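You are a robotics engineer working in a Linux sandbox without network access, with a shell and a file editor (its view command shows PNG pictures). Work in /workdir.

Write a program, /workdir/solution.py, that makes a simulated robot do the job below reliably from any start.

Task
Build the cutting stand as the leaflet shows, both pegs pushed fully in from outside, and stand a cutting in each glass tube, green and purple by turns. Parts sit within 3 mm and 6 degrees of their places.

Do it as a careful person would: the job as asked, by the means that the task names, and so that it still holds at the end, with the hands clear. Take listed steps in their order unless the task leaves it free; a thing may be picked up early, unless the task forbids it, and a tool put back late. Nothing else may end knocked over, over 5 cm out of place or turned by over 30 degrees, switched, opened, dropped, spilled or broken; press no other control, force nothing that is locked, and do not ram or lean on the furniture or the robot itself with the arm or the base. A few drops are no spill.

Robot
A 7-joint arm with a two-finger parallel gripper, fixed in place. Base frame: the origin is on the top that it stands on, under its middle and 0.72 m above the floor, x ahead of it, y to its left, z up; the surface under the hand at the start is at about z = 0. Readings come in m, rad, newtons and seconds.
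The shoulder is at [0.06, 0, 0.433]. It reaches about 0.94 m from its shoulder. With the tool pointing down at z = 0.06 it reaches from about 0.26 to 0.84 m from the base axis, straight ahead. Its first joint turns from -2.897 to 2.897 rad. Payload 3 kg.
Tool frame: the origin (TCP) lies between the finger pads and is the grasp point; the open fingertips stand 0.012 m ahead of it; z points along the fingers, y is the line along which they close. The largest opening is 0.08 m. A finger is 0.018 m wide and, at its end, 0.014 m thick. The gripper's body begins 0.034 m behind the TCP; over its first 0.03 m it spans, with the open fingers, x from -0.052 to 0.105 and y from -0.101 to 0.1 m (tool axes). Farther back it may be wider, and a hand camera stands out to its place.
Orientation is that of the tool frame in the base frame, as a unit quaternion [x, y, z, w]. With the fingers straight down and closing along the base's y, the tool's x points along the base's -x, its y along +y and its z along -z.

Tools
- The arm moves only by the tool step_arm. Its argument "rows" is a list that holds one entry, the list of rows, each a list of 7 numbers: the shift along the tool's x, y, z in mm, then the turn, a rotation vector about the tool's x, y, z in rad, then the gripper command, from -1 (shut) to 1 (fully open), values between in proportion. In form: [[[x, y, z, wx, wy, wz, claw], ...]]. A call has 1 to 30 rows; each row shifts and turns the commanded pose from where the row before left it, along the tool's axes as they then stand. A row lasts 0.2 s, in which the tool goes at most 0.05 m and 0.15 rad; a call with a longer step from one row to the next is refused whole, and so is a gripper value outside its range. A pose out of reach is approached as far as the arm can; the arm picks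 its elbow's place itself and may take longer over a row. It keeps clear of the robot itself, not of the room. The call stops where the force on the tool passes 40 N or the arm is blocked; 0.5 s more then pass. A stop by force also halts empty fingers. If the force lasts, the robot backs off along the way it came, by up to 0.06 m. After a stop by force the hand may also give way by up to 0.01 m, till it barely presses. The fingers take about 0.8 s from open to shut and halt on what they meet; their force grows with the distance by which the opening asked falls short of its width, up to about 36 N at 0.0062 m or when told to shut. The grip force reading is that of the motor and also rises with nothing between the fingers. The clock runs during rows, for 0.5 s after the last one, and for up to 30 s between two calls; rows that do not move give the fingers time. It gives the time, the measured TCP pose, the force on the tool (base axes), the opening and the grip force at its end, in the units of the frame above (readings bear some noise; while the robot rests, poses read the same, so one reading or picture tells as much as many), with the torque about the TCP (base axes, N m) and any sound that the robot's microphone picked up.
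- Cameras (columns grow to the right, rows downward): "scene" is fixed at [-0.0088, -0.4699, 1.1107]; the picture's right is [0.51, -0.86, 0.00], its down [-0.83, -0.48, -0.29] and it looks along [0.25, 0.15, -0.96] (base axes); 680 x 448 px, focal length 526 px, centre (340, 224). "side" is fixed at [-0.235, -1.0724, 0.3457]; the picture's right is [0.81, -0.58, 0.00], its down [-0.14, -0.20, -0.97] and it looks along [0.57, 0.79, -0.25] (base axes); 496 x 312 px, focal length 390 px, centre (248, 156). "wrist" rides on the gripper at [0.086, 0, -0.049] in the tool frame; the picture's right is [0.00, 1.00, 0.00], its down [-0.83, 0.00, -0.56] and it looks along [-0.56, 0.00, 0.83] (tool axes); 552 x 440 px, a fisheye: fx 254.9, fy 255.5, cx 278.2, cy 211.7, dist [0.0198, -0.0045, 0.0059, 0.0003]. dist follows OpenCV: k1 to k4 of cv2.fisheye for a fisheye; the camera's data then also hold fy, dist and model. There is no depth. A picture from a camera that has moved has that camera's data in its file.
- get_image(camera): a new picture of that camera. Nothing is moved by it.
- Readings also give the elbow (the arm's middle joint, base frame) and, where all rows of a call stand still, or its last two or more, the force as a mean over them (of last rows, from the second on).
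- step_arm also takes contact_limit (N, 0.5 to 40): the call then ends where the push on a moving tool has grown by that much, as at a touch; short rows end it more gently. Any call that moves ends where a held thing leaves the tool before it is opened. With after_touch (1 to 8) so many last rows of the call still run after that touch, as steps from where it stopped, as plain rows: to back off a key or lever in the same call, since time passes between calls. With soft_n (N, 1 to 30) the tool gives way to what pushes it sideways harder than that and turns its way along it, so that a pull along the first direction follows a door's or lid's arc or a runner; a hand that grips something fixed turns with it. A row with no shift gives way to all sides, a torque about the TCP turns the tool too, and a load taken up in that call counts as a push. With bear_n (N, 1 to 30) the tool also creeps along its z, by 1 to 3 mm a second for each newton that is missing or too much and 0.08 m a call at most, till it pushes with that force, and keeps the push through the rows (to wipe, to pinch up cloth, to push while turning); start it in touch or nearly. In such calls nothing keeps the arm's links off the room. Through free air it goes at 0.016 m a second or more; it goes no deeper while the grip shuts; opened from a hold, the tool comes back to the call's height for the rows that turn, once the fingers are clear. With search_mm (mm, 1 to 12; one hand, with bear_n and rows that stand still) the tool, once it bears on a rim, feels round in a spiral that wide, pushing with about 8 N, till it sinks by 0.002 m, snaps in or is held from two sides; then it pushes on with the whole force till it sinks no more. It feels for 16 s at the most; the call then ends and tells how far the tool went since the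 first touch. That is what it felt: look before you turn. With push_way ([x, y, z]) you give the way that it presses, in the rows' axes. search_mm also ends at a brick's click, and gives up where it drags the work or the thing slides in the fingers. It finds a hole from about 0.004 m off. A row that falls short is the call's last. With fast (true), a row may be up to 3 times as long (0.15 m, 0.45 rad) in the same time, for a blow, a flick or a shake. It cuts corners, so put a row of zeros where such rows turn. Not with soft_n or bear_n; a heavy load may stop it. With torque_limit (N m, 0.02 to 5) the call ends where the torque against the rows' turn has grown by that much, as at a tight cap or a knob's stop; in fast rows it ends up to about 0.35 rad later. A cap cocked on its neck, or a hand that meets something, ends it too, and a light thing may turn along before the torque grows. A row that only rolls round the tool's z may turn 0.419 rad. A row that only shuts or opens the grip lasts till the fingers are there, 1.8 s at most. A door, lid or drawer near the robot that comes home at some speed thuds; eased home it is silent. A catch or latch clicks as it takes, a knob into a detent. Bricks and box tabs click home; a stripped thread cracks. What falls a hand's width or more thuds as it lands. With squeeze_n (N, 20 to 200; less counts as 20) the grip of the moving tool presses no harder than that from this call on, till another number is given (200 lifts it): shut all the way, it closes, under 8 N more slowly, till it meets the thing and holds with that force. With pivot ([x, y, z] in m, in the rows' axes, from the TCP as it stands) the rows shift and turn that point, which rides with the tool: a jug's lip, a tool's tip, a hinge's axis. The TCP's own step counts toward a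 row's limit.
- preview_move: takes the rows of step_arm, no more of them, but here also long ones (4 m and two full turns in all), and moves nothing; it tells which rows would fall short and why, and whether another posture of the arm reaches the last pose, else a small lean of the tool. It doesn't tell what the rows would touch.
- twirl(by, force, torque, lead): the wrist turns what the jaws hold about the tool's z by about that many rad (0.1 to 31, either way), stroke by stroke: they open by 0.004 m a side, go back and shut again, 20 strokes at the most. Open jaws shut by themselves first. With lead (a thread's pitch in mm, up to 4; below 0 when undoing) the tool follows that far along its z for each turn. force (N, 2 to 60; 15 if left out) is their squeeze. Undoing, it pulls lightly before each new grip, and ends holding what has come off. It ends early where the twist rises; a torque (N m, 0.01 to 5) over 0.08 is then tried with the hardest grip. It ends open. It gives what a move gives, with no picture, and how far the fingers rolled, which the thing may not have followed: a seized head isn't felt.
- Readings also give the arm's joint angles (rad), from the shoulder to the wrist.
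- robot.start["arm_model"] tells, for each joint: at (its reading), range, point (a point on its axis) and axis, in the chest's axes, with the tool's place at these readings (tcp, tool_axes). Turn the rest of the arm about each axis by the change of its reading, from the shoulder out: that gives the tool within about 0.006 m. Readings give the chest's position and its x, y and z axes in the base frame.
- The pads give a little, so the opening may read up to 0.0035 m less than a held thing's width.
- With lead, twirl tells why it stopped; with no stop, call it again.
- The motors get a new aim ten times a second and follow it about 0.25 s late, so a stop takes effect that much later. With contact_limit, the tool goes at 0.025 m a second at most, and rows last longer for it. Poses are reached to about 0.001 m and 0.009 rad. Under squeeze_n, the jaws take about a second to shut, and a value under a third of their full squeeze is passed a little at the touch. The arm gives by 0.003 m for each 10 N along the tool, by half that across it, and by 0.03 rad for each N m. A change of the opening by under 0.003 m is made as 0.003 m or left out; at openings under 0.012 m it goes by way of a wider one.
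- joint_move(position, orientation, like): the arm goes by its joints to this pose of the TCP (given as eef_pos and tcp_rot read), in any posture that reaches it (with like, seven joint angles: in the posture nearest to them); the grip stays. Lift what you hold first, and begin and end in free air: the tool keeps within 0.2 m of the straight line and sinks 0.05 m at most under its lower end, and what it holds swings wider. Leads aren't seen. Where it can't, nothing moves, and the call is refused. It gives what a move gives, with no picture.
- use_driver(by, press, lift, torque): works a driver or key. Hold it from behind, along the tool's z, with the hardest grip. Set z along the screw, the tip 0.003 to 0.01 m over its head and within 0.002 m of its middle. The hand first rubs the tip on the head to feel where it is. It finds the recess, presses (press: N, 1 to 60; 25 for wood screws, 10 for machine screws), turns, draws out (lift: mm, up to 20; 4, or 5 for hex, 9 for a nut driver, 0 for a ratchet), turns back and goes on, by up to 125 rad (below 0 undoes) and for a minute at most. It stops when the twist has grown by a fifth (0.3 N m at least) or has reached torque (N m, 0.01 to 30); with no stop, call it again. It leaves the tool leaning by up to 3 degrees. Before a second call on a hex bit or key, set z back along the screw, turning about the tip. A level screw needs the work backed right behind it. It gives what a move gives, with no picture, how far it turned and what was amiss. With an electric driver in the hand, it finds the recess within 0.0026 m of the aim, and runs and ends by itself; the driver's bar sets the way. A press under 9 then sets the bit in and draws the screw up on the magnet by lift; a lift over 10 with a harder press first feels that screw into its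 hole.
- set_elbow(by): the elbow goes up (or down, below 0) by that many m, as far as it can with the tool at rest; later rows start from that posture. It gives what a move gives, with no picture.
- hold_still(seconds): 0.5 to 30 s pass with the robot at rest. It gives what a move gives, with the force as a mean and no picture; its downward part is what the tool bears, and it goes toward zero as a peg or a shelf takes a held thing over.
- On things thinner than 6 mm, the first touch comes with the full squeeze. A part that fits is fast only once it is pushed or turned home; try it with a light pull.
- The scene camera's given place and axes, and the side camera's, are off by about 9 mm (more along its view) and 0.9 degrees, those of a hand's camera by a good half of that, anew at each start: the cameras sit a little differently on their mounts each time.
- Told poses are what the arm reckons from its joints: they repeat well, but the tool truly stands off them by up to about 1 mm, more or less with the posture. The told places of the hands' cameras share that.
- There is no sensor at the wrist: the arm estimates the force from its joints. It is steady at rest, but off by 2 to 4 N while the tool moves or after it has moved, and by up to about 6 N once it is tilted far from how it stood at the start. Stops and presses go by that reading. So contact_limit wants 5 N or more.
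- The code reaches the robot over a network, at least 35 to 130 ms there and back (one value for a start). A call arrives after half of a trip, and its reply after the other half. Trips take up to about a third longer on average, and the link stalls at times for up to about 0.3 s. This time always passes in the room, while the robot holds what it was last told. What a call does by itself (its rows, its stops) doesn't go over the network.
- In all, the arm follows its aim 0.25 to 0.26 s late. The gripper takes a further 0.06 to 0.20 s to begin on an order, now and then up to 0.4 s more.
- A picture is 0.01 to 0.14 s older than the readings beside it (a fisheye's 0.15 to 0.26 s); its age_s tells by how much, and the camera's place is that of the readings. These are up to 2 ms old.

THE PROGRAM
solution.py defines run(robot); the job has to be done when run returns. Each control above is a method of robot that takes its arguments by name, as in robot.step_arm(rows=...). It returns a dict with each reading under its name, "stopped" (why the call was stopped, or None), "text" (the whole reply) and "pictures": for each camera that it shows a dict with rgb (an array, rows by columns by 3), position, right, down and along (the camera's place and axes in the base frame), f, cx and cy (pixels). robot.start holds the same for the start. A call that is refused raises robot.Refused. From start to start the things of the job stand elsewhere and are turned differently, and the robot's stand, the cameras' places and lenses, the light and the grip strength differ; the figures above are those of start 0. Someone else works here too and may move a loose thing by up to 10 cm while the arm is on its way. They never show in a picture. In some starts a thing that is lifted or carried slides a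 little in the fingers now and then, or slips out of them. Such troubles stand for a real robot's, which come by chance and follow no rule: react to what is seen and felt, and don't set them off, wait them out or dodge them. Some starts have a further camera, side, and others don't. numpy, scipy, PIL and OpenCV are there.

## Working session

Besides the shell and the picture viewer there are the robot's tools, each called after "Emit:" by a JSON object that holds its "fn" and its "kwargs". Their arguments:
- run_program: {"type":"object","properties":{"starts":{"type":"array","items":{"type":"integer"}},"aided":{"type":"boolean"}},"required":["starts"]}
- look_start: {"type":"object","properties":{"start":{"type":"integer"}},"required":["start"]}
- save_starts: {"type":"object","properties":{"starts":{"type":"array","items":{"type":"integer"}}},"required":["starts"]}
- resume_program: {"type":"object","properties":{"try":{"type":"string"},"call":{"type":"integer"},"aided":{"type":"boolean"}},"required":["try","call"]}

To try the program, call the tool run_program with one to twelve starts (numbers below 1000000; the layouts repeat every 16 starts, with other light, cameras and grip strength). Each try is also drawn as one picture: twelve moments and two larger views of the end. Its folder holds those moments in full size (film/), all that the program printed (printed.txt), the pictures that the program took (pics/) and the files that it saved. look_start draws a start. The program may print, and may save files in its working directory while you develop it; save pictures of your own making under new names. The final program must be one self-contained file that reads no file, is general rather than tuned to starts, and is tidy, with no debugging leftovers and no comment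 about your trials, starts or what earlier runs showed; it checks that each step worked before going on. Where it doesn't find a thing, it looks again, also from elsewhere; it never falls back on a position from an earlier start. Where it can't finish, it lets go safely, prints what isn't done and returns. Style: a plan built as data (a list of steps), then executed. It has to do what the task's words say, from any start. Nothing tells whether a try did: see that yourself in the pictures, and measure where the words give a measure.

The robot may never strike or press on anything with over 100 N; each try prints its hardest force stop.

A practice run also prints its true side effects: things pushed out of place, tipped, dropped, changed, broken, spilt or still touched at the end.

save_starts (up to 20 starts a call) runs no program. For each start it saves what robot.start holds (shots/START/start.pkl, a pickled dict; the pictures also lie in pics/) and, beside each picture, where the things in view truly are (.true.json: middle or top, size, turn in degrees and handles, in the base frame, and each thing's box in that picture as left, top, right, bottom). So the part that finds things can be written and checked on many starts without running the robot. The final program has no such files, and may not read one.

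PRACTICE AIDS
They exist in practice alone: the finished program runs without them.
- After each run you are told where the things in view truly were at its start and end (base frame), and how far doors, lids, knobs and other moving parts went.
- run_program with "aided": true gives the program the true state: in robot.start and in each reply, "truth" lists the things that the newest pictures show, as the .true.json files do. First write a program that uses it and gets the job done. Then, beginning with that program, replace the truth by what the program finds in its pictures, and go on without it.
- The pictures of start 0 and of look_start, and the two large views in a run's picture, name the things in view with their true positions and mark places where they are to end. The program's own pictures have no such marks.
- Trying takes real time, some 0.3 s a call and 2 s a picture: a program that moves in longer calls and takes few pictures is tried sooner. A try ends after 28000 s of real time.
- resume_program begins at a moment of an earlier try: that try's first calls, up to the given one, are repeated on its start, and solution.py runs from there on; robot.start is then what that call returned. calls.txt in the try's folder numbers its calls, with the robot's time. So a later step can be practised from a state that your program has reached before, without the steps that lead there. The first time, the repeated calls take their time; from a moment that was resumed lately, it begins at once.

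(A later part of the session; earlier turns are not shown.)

```bash
cd /workdir && ls -la . src src_008 && wc -l src/* && cat build.sh && cat src/00_head.py src/10_shapes.py
```

```text
.:
total 300
drwxr-xr-x  9 agent agent  4096 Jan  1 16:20 .
drwxr-xr-x 22 root  root   4096 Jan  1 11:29 ..
-rw-r--r--  1 agent agent  2550 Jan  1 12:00 ba0.py
-rw-r--r--  1 agent agent  2739 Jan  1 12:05 ba1.py
-rwxr-xr-x  1 agent agent   263 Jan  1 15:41 build.sh
-rw-r--r--  1 agent agent   176 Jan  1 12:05 cal0.npy
-rw-r--r--  1 agent agent   176 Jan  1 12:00 cal7.npy
-rw-r--r--  1 agent agent  7446 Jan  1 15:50 dev.py
-rw-r--r--  1 agent agent  2100 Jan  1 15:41 devtail.py
-rw-r--r--  1 agent agent  4006 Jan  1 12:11 dims.py
-rw-r--r--  1 agent agent   897 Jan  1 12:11 dims2.py
-rw-r--r--  1 agent agent  1887 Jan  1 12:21 dims3.py
-rw-r--r--  1 agent agent  1564 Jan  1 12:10 fit7.pkl
-rw-r--r--  1 agent agent  2181 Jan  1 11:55 kin.py
-rw-r--r--  1 agent agent  3380 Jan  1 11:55 lib0.py
-rw-r--r--  1 agent agent   715 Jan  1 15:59 mkres.py
-rw-r--r--  1 agent agent   681 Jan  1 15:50 ov.py
drwxr-xr-x  2 agent agent  4096 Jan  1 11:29 pics
-rw-r--r--  1 agent agent  1606 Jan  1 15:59 restore.py
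drwxr-xr-x 29 agent agent  4096 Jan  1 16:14 runs
-rw-r--r--  1 agent agent  2714 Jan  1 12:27 scenecal.pkl
-rw-r--r--  1 agent agent   474 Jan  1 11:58 sheet.py
drwxr-xr-x 18 agent agent  4096 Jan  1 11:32 shots
-rw-r--r--  1 agent agent 96909 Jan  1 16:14 solution.py
drwxr-xr-x  2 agent agent  4096 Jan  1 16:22 src
drwxr-xr-x  2 agent agent  4096 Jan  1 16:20 src_008
drwxr-xr-x  3 agent agent  4096 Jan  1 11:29 start0
-rw-r--r--  1 agent agent  1209 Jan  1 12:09 t1.py
-rw-r--r--  1 agent agent   159 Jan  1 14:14 t10.py
-rw-r--r--  1 agent agent  1576 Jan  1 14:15 t11.py
-rw-r--r--  1 agent agent   914 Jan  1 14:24 t12.py
-rw-r--r--  1 agent agent   495 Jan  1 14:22 t13.py
-rw-r--r--  1 agent agent  2511 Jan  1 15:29 t14.py
-rw-r--r--  1 agent agent   943 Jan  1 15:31 t15.py
-rw-r--r--  1 agent agent  1863 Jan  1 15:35 t16.py
-rw-r--r--  1 agent agent   448 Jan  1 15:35 t17.py
-rw-r--r--  1 agent agent  1075 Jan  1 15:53 t18.py
-rw-r--r--  1 agent agent  2703 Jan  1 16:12 t19.py
-rw-r--r--  1 agent agent   560 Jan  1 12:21 t2.py
-rw-r--r--  1 agent agent   929 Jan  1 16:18 t20.py
-rw-r--r--  1 agent agent   839 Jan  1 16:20 t21.py
-rw-r--r--  1 agent agent   381 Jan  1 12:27 t3.py
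-rw-r--r--  1 agent agent  1060 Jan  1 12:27 t4.py
-rw-r--r--  1 agent agent   915 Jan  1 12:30 t5.py
-rw-r--r--  1 agent agent   637 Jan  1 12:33 t6.py
-rw-r--r--  1 agent agent  1077 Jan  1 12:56 t7.py
-rw-r--r--  1 agent agent  1137 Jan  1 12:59 t8.py
-rw-r--r--  1 agent agent   677 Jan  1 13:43 t9.py
-rw-r--r--  1 agent agent  2717 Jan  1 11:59 util.py
drwxr-xr-x  2 agent agent  4096 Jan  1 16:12 v
-rw-r--r--  1 agent agent   927 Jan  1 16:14 x1.py

src:
total 124
drwxr-xr-x 2 agent agent  4096 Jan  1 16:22 .
drwxr-xr-x 9 agent agent  4096 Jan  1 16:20 ..
-rw-r--r-- 1 agent agent  2549 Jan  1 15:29 00_head.py
-rw-r--r-- 1 agent agent 12658 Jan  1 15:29 10_shapes.py
-rw-r--r-- 1 agent agent 15134 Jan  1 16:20 20_vision.py
-rw-r--r-- 1 agent agent  8258 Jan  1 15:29 25_plants.py
-rw-r--r-- 1 agent agent 13749 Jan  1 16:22 30_reach.py
-rw-r--r-- 1 agent agent  3616 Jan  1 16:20 40_arm.py
-rw-r--r-- 1 agent agent  5899 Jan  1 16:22 50_grips.py
-rw-r--r-- 1 agent agent  9237 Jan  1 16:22 55_plan.py
-rw-r--r-- 1 agent agent 10319 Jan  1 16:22 70_bench.py
-rw-r--r-- 1 agent agent  6364 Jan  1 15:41 75_work.py
-rw-r--r-- 1 agent agent  1844 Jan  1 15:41 80_job.py
-rw-r--r-- 1 agent agent   294 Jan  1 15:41 90_run.py

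src_008:
total 116
drwxr-xr-x 2 agent agent  4096 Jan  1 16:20 .
drwxr-xr-x 9 agent agent  4096 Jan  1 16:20 ..
-rw-r--r-- 1 agent agent  2549 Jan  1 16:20 00_head.py
-rw-r--r-- 1 agent agent 12658 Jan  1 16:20 10_shapes.py
-rw-r--r-- 1 agent agent 13450 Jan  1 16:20 20_vision.py
-rw-r--r-- 1 agent agent  8258 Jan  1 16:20 25_plants.py
-rw-r--r-- 1 agent agent 13711 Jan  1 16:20 30_reach.py
-rw-r--r-- 1 agent agent  3069 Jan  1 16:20 40_arm.py
-rw-r--r-- 1 agent agent 10576 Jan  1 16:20 50_plan.py
-rw-r--r-- 1 agent agent 10314 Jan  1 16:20 70_bench.py
-rw-r--r-- 1 agent agent  6364 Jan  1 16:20 75_work.py
-rw-r--r-- 1 agent agent  1844 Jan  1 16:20 80_job.py
-rw-r--r-- 1 agent agent   294 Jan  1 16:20 90_run.py
   98 src/00_head.py
  281 src/10_shapes.py
  301 src/20_vision.py
  140 src/25_plants.py
  257 src/30_reach.py
   88 src/40_arm.py
  108 src/50_grips.py
  151 src/55_plan.py
  187 src/70_bench.py
  122 src/75_work.py
   37 src/80_job.py
   11 src/90_run.py
 1781 total
#!/bin/bash
cd /workdir
if [ "$1" = final ]; then cat src/*.py | grep -v '# dev$' > solution.py; else cat src/*.py devtail.py > solution.py; fi
[ -n "$2" ] && cat $2 >> solution.py
python -c "import ast;ast.parse(open('solution.py').read())" && wc -l solution.py
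"""Builds the cutting stand, fills it with glass tubes and stands a cutting in each tube."""
import collections
import copy
import functools
import itertools

import cv2
import numpy as np
from scipy.optimize import least_squares
from scipy.spatial.transform import Rotation

MM = 1e-3
DEG = np.pi / 180
EX, EY, EZ = np.eye(3)


class Trouble(Exception):
    """A step didn't work out; it may be tried again."""


# ---------------------------------------------------------------- poses (4 x 4, metres)

def unit(v):
    v = np.asarray(v, float)
    return v / np.maximum(np.linalg.norm(v, axis=-1, keepdims=True), 1e-12)


def pose(position=(0, 0, 0), turn=(0, 0, 0)):
    """The pose with this position and this rotation vector; both may be stacks."""
    position, turn = np.broadcast_arrays(np.asarray(position, float), np.asarray(turn, float))
    T = np.zeros(position.shape[:-1] + (4, 4))
    T[..., :3, :3] = Rotation.from_rotvec(turn.reshape(-1, 3).copy()).as_matrix().reshape(turn.shape + (3,))
    T[..., :3, 3] = position
    T[..., 3, 3] = 1
    return T


def turned(yaw):
    return pose(turn=np.multiply.outer(yaw, EZ))


def spot(x, y, z, yaw=0.0):
    """A pose from mm and degrees."""
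    return pose(np.array([x, y, z]) * MM, yaw * DEG * EZ)


def frame(position, z, x):
    """The pose whose z axis is z and whose x axis is as near to x as can be."""
    z = unit(z)
    x = unit(x - z * np.dot(x, z))
    T = np.eye(4)
    T[:3] = np.column_stack([x, np.cross(z, x), z, position])
    return T


def inv(T):
    return np.linalg.inv(T)


def moved(T, shift):
    """The pose T, shifted in the base's axes."""
    T = T.copy()
    T[..., :3, 3] += shift
    return T


def carry(T, points):
    return np.asarray(points) @ T[:3, :3].T + T[:3, 3]


def twist(T):
    """Shift and rotation vector of a pose, as six numbers."""
    return np.concatenate([T[:3, 3], Rotation.from_matrix(T[:3, :3]).as_rotvec()])


def gap(A, B):
    """Distance and angle between two poses."""
    d = twist(inv(A) @ B)
    return np.linalg.norm(d[:3]), np.linalg.norm(d[3:])


def blend(A, B, share):
    d = twist(inv(A) @ B)
    return A @ pose(np.multiply.outer(share, d[:3]), np.multiply.outer(share, d[3:]))


def heading(angle):
    return np.array([np.cos(angle), np.sin(angle), 0.0])


def yaw_of(T):
    return np.arctan2(T[1, 0], T[0, 0])


def steps(reach, step):
    """Offsets from -reach to reach, the small ones first."""
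    count = int(round(reach / step))
    return np.array(sorted(np.arange(-count, count + 1) * step, key=abs))


# ---------------------------------------------------------------- shapes of the things

class Shape:
    """Solid blocks, and the edges that show in a picture. Sizes are given in mm."""

    SAMPLES = np.linspace(-0.4, 0.4, 5)

    def __init__(self, piece=7.0, opaque=True):
        self.piece, self.opaque = piece, opaque
        self.points = np.zeros((0, 5, 3))
        self.outward = np.zeros((0, 3))
        self.blocks, self.bores, self.rods = [], [], []

    def _add(self, points, outward):
        self.points = np.concatenate([self.points, points * MM])
        self.outward = np.concatenate([self.outward, np.broadcast_to(unit(outward), (len(points), 3))])

    def _shares(self, length, least=1):
        count = max(least, int(round(length / self.piece)))
        return (np.arange(count)[:, None] + 0.5 + self.SAMPLES) / count

    def line(self, a, b, outward):
        a, b = np.array(a, float), np.array(b, float)
        trim = unit(b - a) * min(1.0, 0.1 * np.linalg.norm(b - a))
        a, b = a + trim, b - trim
        self._add(a + self._shares(np.linalg.norm(b - a))[..., None] * (b - a), outward)
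        return self

    def ring(self, centre, radius, radial, axial):
        """A circle round z; its edge faces outward by these shares of the radius and of z."""
        angle = 2 * np.pi * self._shares(2 * np.pi * radius, 8)
        spoke = np.stack([np.cos(angle), np.sin(angle), 0 * angle], -1)
        self._add(np.array(centre) + radius * spoke, radial * spoke[:, 2] + axial * EZ)
        return self

    def oblong(self, centre, half, axis, radial, axial):
        """A rectangle square to an axis."""
        axes = np.eye(3)
        for i, j in itertools.permutations([k for k in range(3) if k != axis]):
            for side in (-1, 1):
                middle = np.array(centre) + side * half[i] * axes[i]
                self.line(middle - half[j] * axes[j], middle + half[j] * axes[j],
                          radial * side * axes[i] + axial * axes[axis])
        return self

    def solid(self, low, high):
        low, high = np.array(low) * MM, np.array(high) * MM
        self.blocks.append(np.concatenate([(low + high) / 2, (high - low) / 2]))
        return self

    def box(self, low, high, foot=True):
        """A block with its edges; foot tells whether the lower ones are among them."""
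        low, high = np.array(low, float), np.array(high, float)
        centre, half = (low + high) / 2, (high - low) / 2
        for side in (1, -1) if foot else (1,):
            self.oblong(centre + side * half[2] * EZ, half, 2, 1, side)
        for sx, sy in itertools.product((-1, 1), repeat=2):
            corner = centre + half * [sx, sy, 0]
            self.line(corner - half[2] * EZ, corner + half[2] * EZ, [sx, sy, 0])
        return self.solid(low, high)

    def bore(self, centre, half, axis, is_round, sides=(-1, 1)):
        """A hole in the last block."""
        centre = np.array(centre, float)
        for side in sides:
            mouth = centre + side * half[axis] * np.eye(3)[axis]
            if is_round:
                self.ring(mouth, half[0], -1, side)
            else:
                self.oblong(mouth, half, axis, -1, side)
        self.bores.append((len(self.blocks) - 1, centre * MM, np.array(half) * MM, is_round))
        return self

    def rod(self, a, b, radius):
        """A cylinder, of which the two outlines show."""
        a, b = np.array(a, float), np.array(b, float)
        spine = a + self._shares(np.linalg.norm(b - a))[..., None] * (b - a)
        self.rods.append((spine * MM, unit(b - a), radius * MM))
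        return self

    def radius(self):
        return max(np.linalg.norm(np.abs(block[:3]) + block[3:]) for block in self.blocks)

    def edges(self, eye):
        """Pieces of edge, five points each, and their outward directions, for an eye at this place."""
        points, outward = [self.points], [self.outward]
        for spine, axis, radius in self.rods:
            away = eye - spine[0, 0]
            away = away - axis * (away @ axis)
            share = min(radius / np.linalg.norm(away), 0.99)
            for side in (-1, 1):
                normal = share * unit(away) + side * np.sqrt(1 - share ** 2) * np.cross(axis, unit(away))
                points.append(spine + radius * normal)
                outward.append(np.tile(normal, (len(spine), 1)))
        return np.concatenate(points), np.concatenate(outward)

    def hides(self, eye, points):
        """Which points lie behind the blocks for an eye at this place."""
        hidden = np.zeros(len(points), bool)
        ray = points - eye
        ray[np.abs(ray) < 1e-9] = 1e-9
        for index, block in enumerate(self.blocks):
            a, b = (block[:3] - block[3:] - eye) / ray, (block[:3] + block[3:] - eye) / ray
            near, far = np.minimum(a, b).max(1).clip(0), np.maximum(a, b).min(1).clip(None, 1)
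            hit = near < far
            if not hit.any():
                continue
            passage = eye + np.stack([near, far])[..., None] * ray
            for owner, centre, half, is_round in self.bores:
                if owner == index:
                    off = np.abs(passage - centre) / (half + 1e-5)
                    inside = off.max(-1) < 1
                    if is_round:
                        inside &= np.hypot(off[..., 0], off[..., 1]) < 1
                    hit &= ~inside.all(0)
            hidden |= hit
        return hidden


HOLES = np.arange(-2, 3) * 40.0     # mm along the stand
RACK_HOLES = np.arange(-2, 3) * 50.0
END_AT = 118.0
BASE_TOP, CUP_DEPTH = 22.0, 3.0
TENON, LOW_SEAT, TOP_SEAT, END_TOP, PEG_HEIGHT = 18.0, 24.0, 66.0, 101.0, 84.3
RAIL_THICK = 10.0
TUBE_LENGTH, TUBE_RADIUS = 115.0, 12.4
STEM_LENGTH, STEM_RADIUS, LEAF_AT = 157.0, 2.5, 130.0
SHEET = 8.0                         # the tray and the board are this thick


def base_shape():
    """Origin in the middle of the top, x along it."""
    s = Shape().box([-138, -42, -BASE_TOP], [138, 42, 0], foot=False)
    for x in (-END_AT, END_AT):
        s.bore([x, 0, -10], [6.3, 15.5, 10], 2, False, sides=(1,))
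    for x in HOLES:
        s.bore([x, 0, -CUP_DEPTH / 2], [13.5, 13.5, CUP_DEPTH / 2], 2, True, sides=(1,))
    return s


def rail_shape(slot):
    """Origin in the middle of the rail, x along it."""
    half = RAIL_THICK / 2
    s = Shape().box([-138, -28, -half], [138, 28, half])
    for x in (-END_AT, END_AT):
        s.bore([x, 0, 0], [6.3, slot / 2, half], 2, False)
    for x in HOLES:
        s.bore([x, 0, 0], [13, 13, half], 2, True)
    return s


def end_shape():
    """Origin between the shoulders that rest on the base, x through the thickness, z up."""
    s, half = Shape(5.0), 5.9
    profile = [(0, -TENON), (15, -TENON), (15, 0), (26, 0), (26, LOW_SEAT), (20, LOW_SEAT), (20, TOP_SEAT),
               (14, TOP_SEAT), (14, END_TOP - 2.5), (11.6, END_TOP), (0, END_TOP)]
    for side in (-1, 1):
        corners = np.array([(0, side * y, z) for y, z in profile])
        normals = side * np.cross(unit(np.diff(corners, axis=0)), EX)
        for a, b, normal in zip(corners, corners[1:], normals):
            for face in (-1, 1):
                s.line(a + half * face * EX, b + half * face * EX, normal + face * EX)
        for corner, before, after in zip(corners[1:], normals, normals[1:]):
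            s.line(corner - half * EX, corner + half * EX, before + after)
    for width, low, high in ((15, -TENON, 0), (26, 0, LOW_SEAT), (20, LOW_SEAT, TOP_SEAT),
                             (11.6, END_TOP - 2.5, END_TOP), (14, TOP_SEAT, END_TOP - 2.5)):
        s.solid([-half, -width, low], [half, width, high])
    return s.bore([0, 0, PEG_HEIGHT], [half, 4.5, 4.4], 0, False)


def peg_shape():
    """Origin where the shaft leaves the head, x along the shaft."""
    s = Shape(4.0).box([-15.7, -6.6, -6.6], [-0.3, 6.6, 6.6]).rod([1, 0, 0], [20, 0, 0], 4)
    s.line([24, -2, 0], [24, 2, 0], EX).line([24, 0, -2], [24, 0, 2], EX)
    return s.solid([0, -2.8, -2.8], [23.5, 2.8, 2.8])


def tube_shape():
    """Origin in the middle of the bottom, z up."""
    s = Shape(opaque=False).rod([0, 0, 3], [0, 0, TUBE_LENGTH - 3], TUBE_RADIUS)
    s.ring([0, 0, TUBE_LENGTH], TUBE_RADIUS + 0.2, 1, 1).ring([0, 0, 0], TUBE_RADIUS, 1, -1)
    return s.solid([-TUBE_RADIUS, -TUBE_RADIUS, 0], [TUBE_RADIUS, TUBE_RADIUS, TUBE_LENGTH])


def cutting_shape():
    """Origin at the cut end, z along the stem, y along the wide pair of leaves."""
    s = Shape(opaque=False).solid([-STEM_RADIUS, -STEM_RADIUS, 0], [STEM_RADIUS, STEM_RADIUS, LEAF_AT])
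    s.solid([-10, -22, LEAF_AT], [10, 22, LEAF_AT + 12]).solid([-4, -34, LEAF_AT + 5], [4, 34, LEAF_AT + 12])
    return s.solid([-16, -10, LEAF_AT + 13], [16, 10, STEM_LENGTH])


def sheet_shape(half, low, high):
    """A flat sheet with rounded corners."""
    s = Shape(10.0).solid([-half, low, 0], [half, high, SHEET])
    for y, side in ((low, -1), (high, 1)):
        s.line([15 - half, y, SHEET], [half - 15, y, SHEET], [0, side, 1])
        s.line([side * half, low + 15, SHEET], [side * half, high - 15, SHEET], [side, 0, 1])
    return s


def board_shape():
    """Origin on the table under the middle of the tubes' rack, x along it, y towards the cuttings' rack."""
    s = sheet_shape(130, -75, 205).box([-122, 100, SHEET], [122, 130, 58]).box([-122, -20, SHEET], [122, 20, 48])
    for x in RACK_HOLES:
        s.bore([x, 0, 28], [13.4, 13.4, 20], 2, True, sides=(1,))
    return s


def tray_shape():
    """Origin on the table under the lower rail's place, x along the rails, y away from the ends' holder."""
    s = sheet_shape(140, -134.5, 125.5).box([-30, -110, SHEET], [120, -70.5, 26])
    for x in (-62, 62):
        s.solid([x - 4, -35, SHEET], [x + 4, 122, 14.5])
    return s.solid([-127, -81, SHEET], [-55, -73, 10.5])


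LEAFLET_LEAN = pose([0, 0, 0.003], -30 * DEG * EX)


def leaflet_shape():
    """Origin in the middle of the lower edge, z up the page, y behind it, where its prop and foot are."""
    s = Shape(14.0).solid([-210, 0, 0], [210, 170, 297]).oblong([0, 0, 148.5], [210, 0, 148.5], 1, 1, -1)
    s.oblong([101.5, 0, 46], [91, 0, 28], 1, 0, -1)
    for height in (96, 183, 269):
        s.line([-200, 0, height], [200, 0, height], -EY)
    return s


def counter_shape():
    """The kitchen counter with what stands on it, in the board's axes."""
    return Shape(opaque=False).solid([-400, 470, 0], [900, 1200, 195]).solid([-400, 620, 0], [900, 1200, 450])


def mounting_shape():
    """The robot's plate with the pedestal and the pole, and the arm's foot, in the base frame."""
    s = Shape().solid([-198, -131, 68], [147, 217, 100]).solid([-110, -110, 0], [110, 110, 68])
    s.solid([-195, 138, 100], [-131, 202, 1200])
    return s.solid([-102, -96, 100], [90, 96, 190]).solid([-30, -62, 100], [130, 62, 250])


def table_shape():
    return Shape(opaque=False).solid([-2000, -2000, -200], [2000, 2000, 0])


@functools.lru_cache(None)
def hand_shape(opening, camera=True):
    """The fingers, the body with its box, the flange and the camera, in the tool's axes."""
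    s, y = Shape(), opening / MM / 2
    for inner, outer, low, high in ((0, 14, -6, 12), (7, 22, -18, -4), (12, 27, -36, -16)):
        s.solid([-9.5, y + inner, low], [9.5, y + outer, high]).solid([-9.5, -y - outer, low], [9.5, -y - inner, high])
    s.solid([-23, -103, -60], [23, 103, -34]).solid([-32, -105, -125], [32, 105, -60])
    s.solid([-53, -18, -84], [-23, 18, -37]).solid([-75, -75, -152], [45, 45, -108])
    return s.solid([68, -17, -88], [110, 17, -38]).solid([28, -7, -102], [80, 7, -68]) if camera else s


class Body:
    """A thing with its pose T: in the base frame, or in the axes of the body that it rides on."""

    def __init__(self, name, shape, T=None, parent=None, kind=None, colour=None):
        self.name, self.shape, self.kind, self.colour = name, shape, kind or name, colour
        self.T, self.parent = np.eye(4) if T is None else T, parent

    def chain(self):
        """The body itself and all that carry it."""
        return [self] + (self.parent.chain() if self.parent else [])

    def at(self, tool=None):
        """The pose in the base frame; tool, if given, stands for the pose of the hand."""
        if self.name == "hand" and tool is not None:
            return tool
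        return self.parent.at(tool) @ self.T if self.parent else self.T

    def ride(self, parent):
        """Stays where it is, but goes with this body from now on."""
        T = self.at()
        self.parent, self.T = parent, inv(parent.at()) @ T if parent else T

    def put(self, T):
        self.T = inv(self.parent.at()) @ T if self.parent else T
```

```bash
cd /workdir && cat src/20_vision.py
```

```text
# ---------------------------------------------------------------- pictures

CAMERA = pose([0.086, 0, -0.0489]) @ pose(turn=-34.22 * DEG * EY) @ pose(turn=90 * DEG * EZ)


class Mount:
    """How a camera truly sits, as against what is told of it."""

    def __init__(self):
        self.T = np.eye(4)


class View:
    """One picture, with its camera's pose and lens, and the pose and opening of the hand when it was taken."""

    def __init__(self, picture, mount, tool, opening):
        self.rgb = np.asarray(picture["rgb"])[..., :3].astype(np.float32)
        self.told = frame(picture["position"], picture["along"], np.asarray(picture["right"], float))
        self.mount, self.tool = mount, tool
        self.focal = np.array([picture["f"], picture.get("fy", picture["f"])], float)
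        self.centre = np.array([picture["cx"], picture["cy"]], float)
        self.dist = picture["dist"] if picture.get("model") == "fisheye" else None
        self.size = np.array(self.rgb.shape[1::-1])
        on_hand = gap(self.told, tool @ CAMERA)[0] < 0.02
        self.hand = Body("hand", hand_shape(opening, camera=not on_hand))
        if on_hand:
            self.tool = tool.copy()
            self.tool[:3, :3] = self.told[:3, :3] @ CAMERA[:3, :3].T
            self.told = self.tool @ CAMERA

    def imagined(self, tool):
        """The hand camera's view from another pose of the tool, without a picture."""
        view = copy.copy(self)
        view.tool, view.told = tool, tool @ CAMERA
        return view

    @property
    def T(self):
        return self.told @ self.mount.T

    @property
    def eye(self):
        return self.T[:3, 3]

    def _bend(self, angle):
        return np.polyval(list(self.dist[::-1]) + [1], np.minimum(angle, 1.3) ** 2)

    def project(self, points):
        T = self.T
        c = (points - T[:3, 3]) @ T[:3, :3]
        if self.dist is None:
            return self.centre + self.focal * c[..., :2] / np.maximum(c[..., 2:], 1e-6)
        off = np.maximum(np.hypot(c[..., :1], c[..., 1:2]), 1e-9)
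        angle = np.arctan2(off, c[..., 2:])
        return self.centre + self.focal * c[..., :2] * (angle * self._bend(angle) / off)

    def rays(self, pixels):
        """Directions in the base frame."""
        p = (np.asarray(pixels, float) - self.centre) / self.focal
        if self.dist is None:
            return unit(np.concatenate([p, np.ones_like(p[..., :1])], -1)) @ self.T[:3, :3].T
        off = np.maximum(np.linalg.norm(p, axis=-1, keepdims=True), 1e-9)
        angle = off
        for _ in range(6):
            angle = off / self._bend(angle)
        return np.concatenate([p * np.sin(angle) / off, np.cos(angle)], -1) @ self.T[:3, :3].T

    def on_level(self, pixels, height):
        rays = self.rays(pixels)
        return self.eye + rays * ((height - self.eye[2]) / np.minimum(rays[..., 2:], -1e-3))

    def inside(self, pixels, border=4):
        ok = ((pixels > border) & (pixels < self.size - 1 - border)).all(-1)
        if self.dist is not None:
            ok &= np.linalg.norm(pixels - self.centre, axis=-1) < self.size[0] / 2 - 6 - border
        return ok

    def shows(self, points, bodies):
        """Which points are in the picture and not behind the hand or one of these bodies."""
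        seen = self.inside(self.project(points))
        for body in [self.hand] + [b for b in bodies if b.shape.opaque]:
            if seen.any():
                back = inv(body.at(self.tool))
                seen[seen] = ~body.shape.hides(carry(back, self.eye), carry(back, points[seen]))
        return seen

    def edges(self, body, bodies):
        """The pieces of a body's edges that should show among these bodies, in the base frame."""
        T = body.at(self.tool)
        points, outward = body.shape.edges(carry(inv(T), self.eye))
        probes = carry(T, points[:, ::2] + 0.4 * MM * outward[:, None])
        points = carry(T, points)[self.shows(probes.reshape(-1, 3), bodies).reshape(-1, 3).all(1)]
        pixels = self.project(points[:, [0, -1]])
        return points[np.linalg.norm(pixels[:, 1] - pixels[:, 0], axis=-1) > 1.2]


def sample(image, pixels):
    flat = pixels.reshape(-1, 2).astype(np.float32)
    padded = np.resize(flat, (len(flat) // 1024 + 1, 1024, 2))
    values = cv2.remap(image, padded, None, cv2.INTER_LINEAR, borderMode=cv2.BORDER_REPLICATE)
    return values.reshape((-1,) + image.shape[2:])[:len(flat)].reshape(pixels.shape[:-1] + image.shape[2:])


def edge_map(rgb, blur):
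    """Edges as doubled-angle vectors of a length up to one, whichever side is the brighter."""
    smooth = cv2.GaussianBlur(rgb, (0, 0), 0.7)
    gx, gy = (cv2.Sobel(smooth, cv2.CV_32F, dx, 1 - dx, scale=1 / 8) for dx in (1, 0))
    xx, yy, xy = (gx * gx).sum(-1), (gy * gy).sum(-1), (gx * gy).sum(-1)
    faint = 1.5 + 0.035 * cv2.GaussianBlur(smooth.mean(-1), (0, 0), 3)
    power = np.maximum(xx + yy, 0.8 * cv2.dilate(xx + yy, np.ones((3, 3), np.uint8)))
    return cv2.GaussianBlur(np.dstack([xx - yy, 2 * xy]) / (power + faint ** 2)[..., None], (0, 0), blur)


def doubled(tangent):
    """The doubled-angle vector of the normal to this direction."""
    t = unit(tangent)
    return np.stack([t[..., 1] ** 2 - t[..., 0] ** 2, -2 * t[..., 0] * t[..., 1]], -1)


def thinned(items, most):
    return items[np.linspace(0, len(items) - 1, min(most, len(items))).astype(int)]


def sweep(body, changes, views, bodies):
    """How well a body and its riders match the edges in the views after each of these small changes of its pose."""
    total, count = np.zeros(len(changes)), 0
    for view in views:
        pieces = thinned(np.concatenate([view.edges(b, bodies) for b in bodies if body in b.chain()]), 120)
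        if not len(pieces):
            continue
        ends, T = view.project(pieces[:, [0, -1]]), body.at(view.tool)
        moves = T @ changes @ inv(T)
        pixels = view.project(pieces[:, 2] @ moves[:, :3, :3].transpose(0, 2, 1) + moves[:, None, :3, 3])
        match = (sample(edge_map(view.rgb, 1.5), pixels) * doubled(ends[:, 1] - ends[:, 0])).sum(-1)
        total += (match * view.inside(pixels)).sum(1)
        count += len(pieces)
    return total / max(count, 1)


def scan(members, rests, centre, reach, yaws, views, cell, count=4):
    """The likeliest poses of a group of bodies, the first of which carries the rest, anywhere near a centre.

    rests are the ways in which it may lie, each tried at these yaws and at every cell within reach.
    """
    root, kept = members[0], members[0].T
    middle = np.array([centre[0], centre[1], 0.0])
    size, pad = int(reach / cell), int(0.27 / cell) if len(members) > 1 else int(1.3 * root.shape.radius() / cell) + 2
    across = np.arange(-size - pad, size + pad + 1) * cell
    ground = middle + np.stack(np.broadcast_arrays(across[None, :], across[:, None], 0.0), -1)

    @functools.lru_cache(None)
    def field(view, level):
        pixels = view.project(ground + level * 2 * cell * EZ)
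        return cv2.split(edge_map(sample(view.rgb, pixels), 0.7) * view.inside(pixels, 6)[..., None])

    @functools.lru_cache(None)
    def outline(view, rest, sector):
        root.put(pose(middle, sector * 30 * DEG * EZ) @ rests[rest])
        pieces = np.concatenate([view.edges(member, members) for member in members])
        return carry(inv(root.at()), thinned(pieces, 130)[:, ::2])

    found = []
    for rest, yaw in itertools.product(range(len(rests)), yaws):
        T, total, used = pose(middle, yaw * EZ) @ rests[rest], np.zeros((2 * size + 1,) * 2, np.float32), 0
        for view in views:
            pieces = carry(T, outline(view, rest, round(yaw / (30 * DEG))))
            levels = np.round(pieces[:, 1, 2] / (2 * cell))
            sight = pieces - view.eye
            flat = view.eye + sight * ((levels[:, None] * 2 * cell - view.eye[2]) / sight[..., 2])[..., None]
            corners = np.round((flat[:, 1, :2] - middle[:2]) / cell).astype(int).clip(-pad, pad) + pad
            for level, (x, y), normal in zip(levels, corners, doubled(flat[:, 2, :2] - flat[:, 0, :2])):
                for plane, share in zip(field(view, int(level)), normal):
                    cv2.scaleAdd(plane[y:y + 2 * size + 1, x:x + 2 * size + 1], share, total, total)
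            used += len(pieces)
        for _ in range(count):
            _, best, _, (x, y) = cv2.minMaxLoc(total)
            found.append((best / (used + 10), moved(T, [(x - size) * cell, (y - size) * cell, 0])))
            cv2.circle(total, (x, y), int(0.015 / cell), -1.0, -1)
    root.T, best = kept, []
    for score, T in sorted(found, key=lambda entry: -entry[0]):
        if len(best) < count and all(gap(T, other)[0] > 0.012 or gap(T, other)[1] > 0.5 for _, other in best):
            best.append((score, T))
    return best


def find_edges(view, points, reach):
    """Looks across each piece of edge; gives its normal, and the offsets and strengths of the best steps."""
    pixels = view.project(points)
    normal = unit(np.gradient(pixels, axis=1))[..., ::-1] * [-1, 1]
    offsets = np.arange(-reach - 1.5, reach + 1.6, 0.5)
    profile = sample(view.rgb, pixels[:, :, None] + offsets[:, None] * normal[:, :, None]).mean(1)
    profile = (profile[:, :-2] + 2 * profile[:, 1:-1] + profile[:, 2:]) / 4
    slope = np.linalg.norm(profile[:, 2:] - profile[:, :-2], axis=-1)
    slope /= 1.5 + 0.035 * profile.mean((1, 2))[:, None]
    left, middle, right = slope[:, :-2], slope[:, 1:-1], slope[:, 2:]
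    peak = np.where((middle > left) & (middle >= right), middle, 0)
    where = offsets[3:-3] + 0.25 * (left - right) / np.minimum(left - 2 * middle + right, -1e-6)
    best = np.argsort(-peak, 1)[:, :3]
    peak, where = np.take_along_axis(peak, best, 1), np.take_along_axis(where, best, 1)
    strength = peak ** 2 / (1 + peak ** 2) * np.sqrt(peak / np.maximum(peak[:, :1], 1e-6))
    return normal[:, 2], np.where(peak > 0, where, 0), strength


def crowded(view, points):
    """Pieces that lie so close beside another that the two blur into one."""
    pixels = view.project(points[:, ::2])
    along, length = unit(pixels[:, 2] - pixels[:, 0]), np.linalg.norm(pixels[:, 2] - pixels[:, 0], axis=-1)
    apart = pixels[None, :, 1] - pixels[:, None, 1]
    across = np.abs(apart[..., 0] * along[:, None, 1] - apart[..., 1] * along[:, None, 0])
    beside = np.abs((apart * along[:, None]).sum(-1)) < 0.7 * length[:, None]
    return (beside & (np.abs(along @ along.T) > 0.9) & (across > 0.6) & (across < 2.8)).any(1)


def spread(shift, turn):
    """Six numbers from shifts in mm and turns in degrees, each one number or three."""
    return np.concatenate([np.broadcast_to(shift, 3) * MM, np.broadcast_to(turn, 3) * DEG])


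Match = collections.namedtuple("Match", "share count")


def fit(views, free, bodies, reach=(6, 3, 2)):
    """Moves bodies, with those that ride on them, till their edges lie on the edges in the views.

    free lists (body or mount, expected T, spread), the spread as six numbers in its own axes. Gives for each body
    that was moved the share of its pieces of edge that were found, and how many of them should show.
    """
    things = [thing for thing, _, _ in free]
    shown = [body for body in bodies if any(link in things for link in body.chain())]
    stiffness = np.concatenate([wide ** -2.0 for _, _, wide in free])
    found = {body: Match(0.0, 0) for body in shown}
    for width in reach:
        rows = []
        for view, (owner, body) in itertools.product(views, enumerate(shown)):
            points = view.edges(body, bodies)
            if not len(points):
                continue
            normal, where, strength = find_edges(view, points, width)
            middle = points[:, 2]
            pull = ((view.project(middle[:, None] + 1e-5 * np.eye(3)) - view.project(middle)[:, None])
                    * normal[:, None]).sum(-1) / 1e-5
            J = np.zeros((len(points), len(things), 6))
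            for index, thing in enumerate(things):
                if thing is view.mount or thing in body.chain():
                    T, sign = (view.T, -1) if thing is view.mount else (thing.at(view.tool), 1)
                    own = sign * pull @ T[:3, :3]
                    J[:, index] = np.hstack([own, np.cross(carry(inv(T), middle), own)])
            trust = np.where(crowded(view, points), 0.15, 1.0)
            rows.append((J.reshape(len(points), -1), where, strength, trust, np.full(len(points), owner)))
        if not rows:
            break
        J, offsets, strengths, trust, owners = (np.concatenate(column) for column in zip(*rows))
        astray = np.concatenate([twist(inv(expected) @ thing.T) for thing, expected, _ in free])
        change = np.zeros(len(stiffness))
        for scale in np.geomspace(max(width / 2, 0.6), max(width / 6, 0.5), 6):
            vote = strengths / (1 + ((offsets - (J @ change)[:, None]) / scale) ** 2) ** 2
            weight = trust * vote.max(1) / max(scale, 0.7) ** 2
            aim = np.take_along_axis(offsets, vote.argmax(1)[:, None], 1)[:, 0]
            change = np.linalg.solve((J.T * weight) @ J + np.diag(stiffness), J.T @ (weight * aim) - stiffness * astray)
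        for thing, (shift, turn) in zip(things, change.reshape(-1, 2, 3)):
            thing.T = thing.T @ pose(shift, turn)
        hit = (strengths * (np.abs(offsets - (J @ change)[:, None]) < 1.0)).max(1)
        for owner, body in enumerate(shown):
            mine = trust * (owners == owner)
            found[body] = Match(float(mine @ hit / max(mine.sum(), 1)), int(mine.sum()))
    return found


def pooled(found):
    count = sum(match.count for match in found.values())
    return Match(sum(match.share * match.count for match in found.values()) / max(count, 1), count)


def mixes(shifts, turns):
    """Every mix of shifts (mm) along the three axes and turns (degrees) about them, the small ones first."""
    x = np.array(list(itertools.product(*map(np.atleast_1d, shifts + turns))), float)
    x = x[np.argsort(((x / np.maximum(np.abs(x).max(0), 1e-9)) ** 2).sum(1), kind="stable")]
    return pose(x[:, :3] * MM, x[:, 3:] * DEG)


def track(body, expected, wide, jumps, views, bodies, riders=()):
    """Measures a body that is either near its expected pose or has made one of these jumps from there.

    riders are further entries for fit. Gives the match, and whether it has jumped.
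    """
    things = [body] + [thing for thing, _, _ in riders]
    before = [thing.T for thing in things]
    jump = jumps[np.argmax(sweep(body, jumps, views, bodies) * np.linspace(1, 0.85, len(jumps)))]
    trials = []
    for change, looser, handicap in ((np.eye(4), 1, 0), (jump, 3, 0.1)):
        for thing, T in zip(things, [before[0] @ change] + before[1:]):
            thing.T = T
        match = pooled(fit(views, [(body, expected @ change, looser * wide), *riders], bodies, (4, 3, 2, 2)))
        trials.append((match.share * match.count / (match.count + 3) - handicap, match, [thing.T for thing in things]))
    jumped = trials[1][0] > trials[0][0]
    _, match, poses = trials[int(jumped)]
    for thing, T in zip(things, poses):
        thing.T = T
    return match, jumped
```

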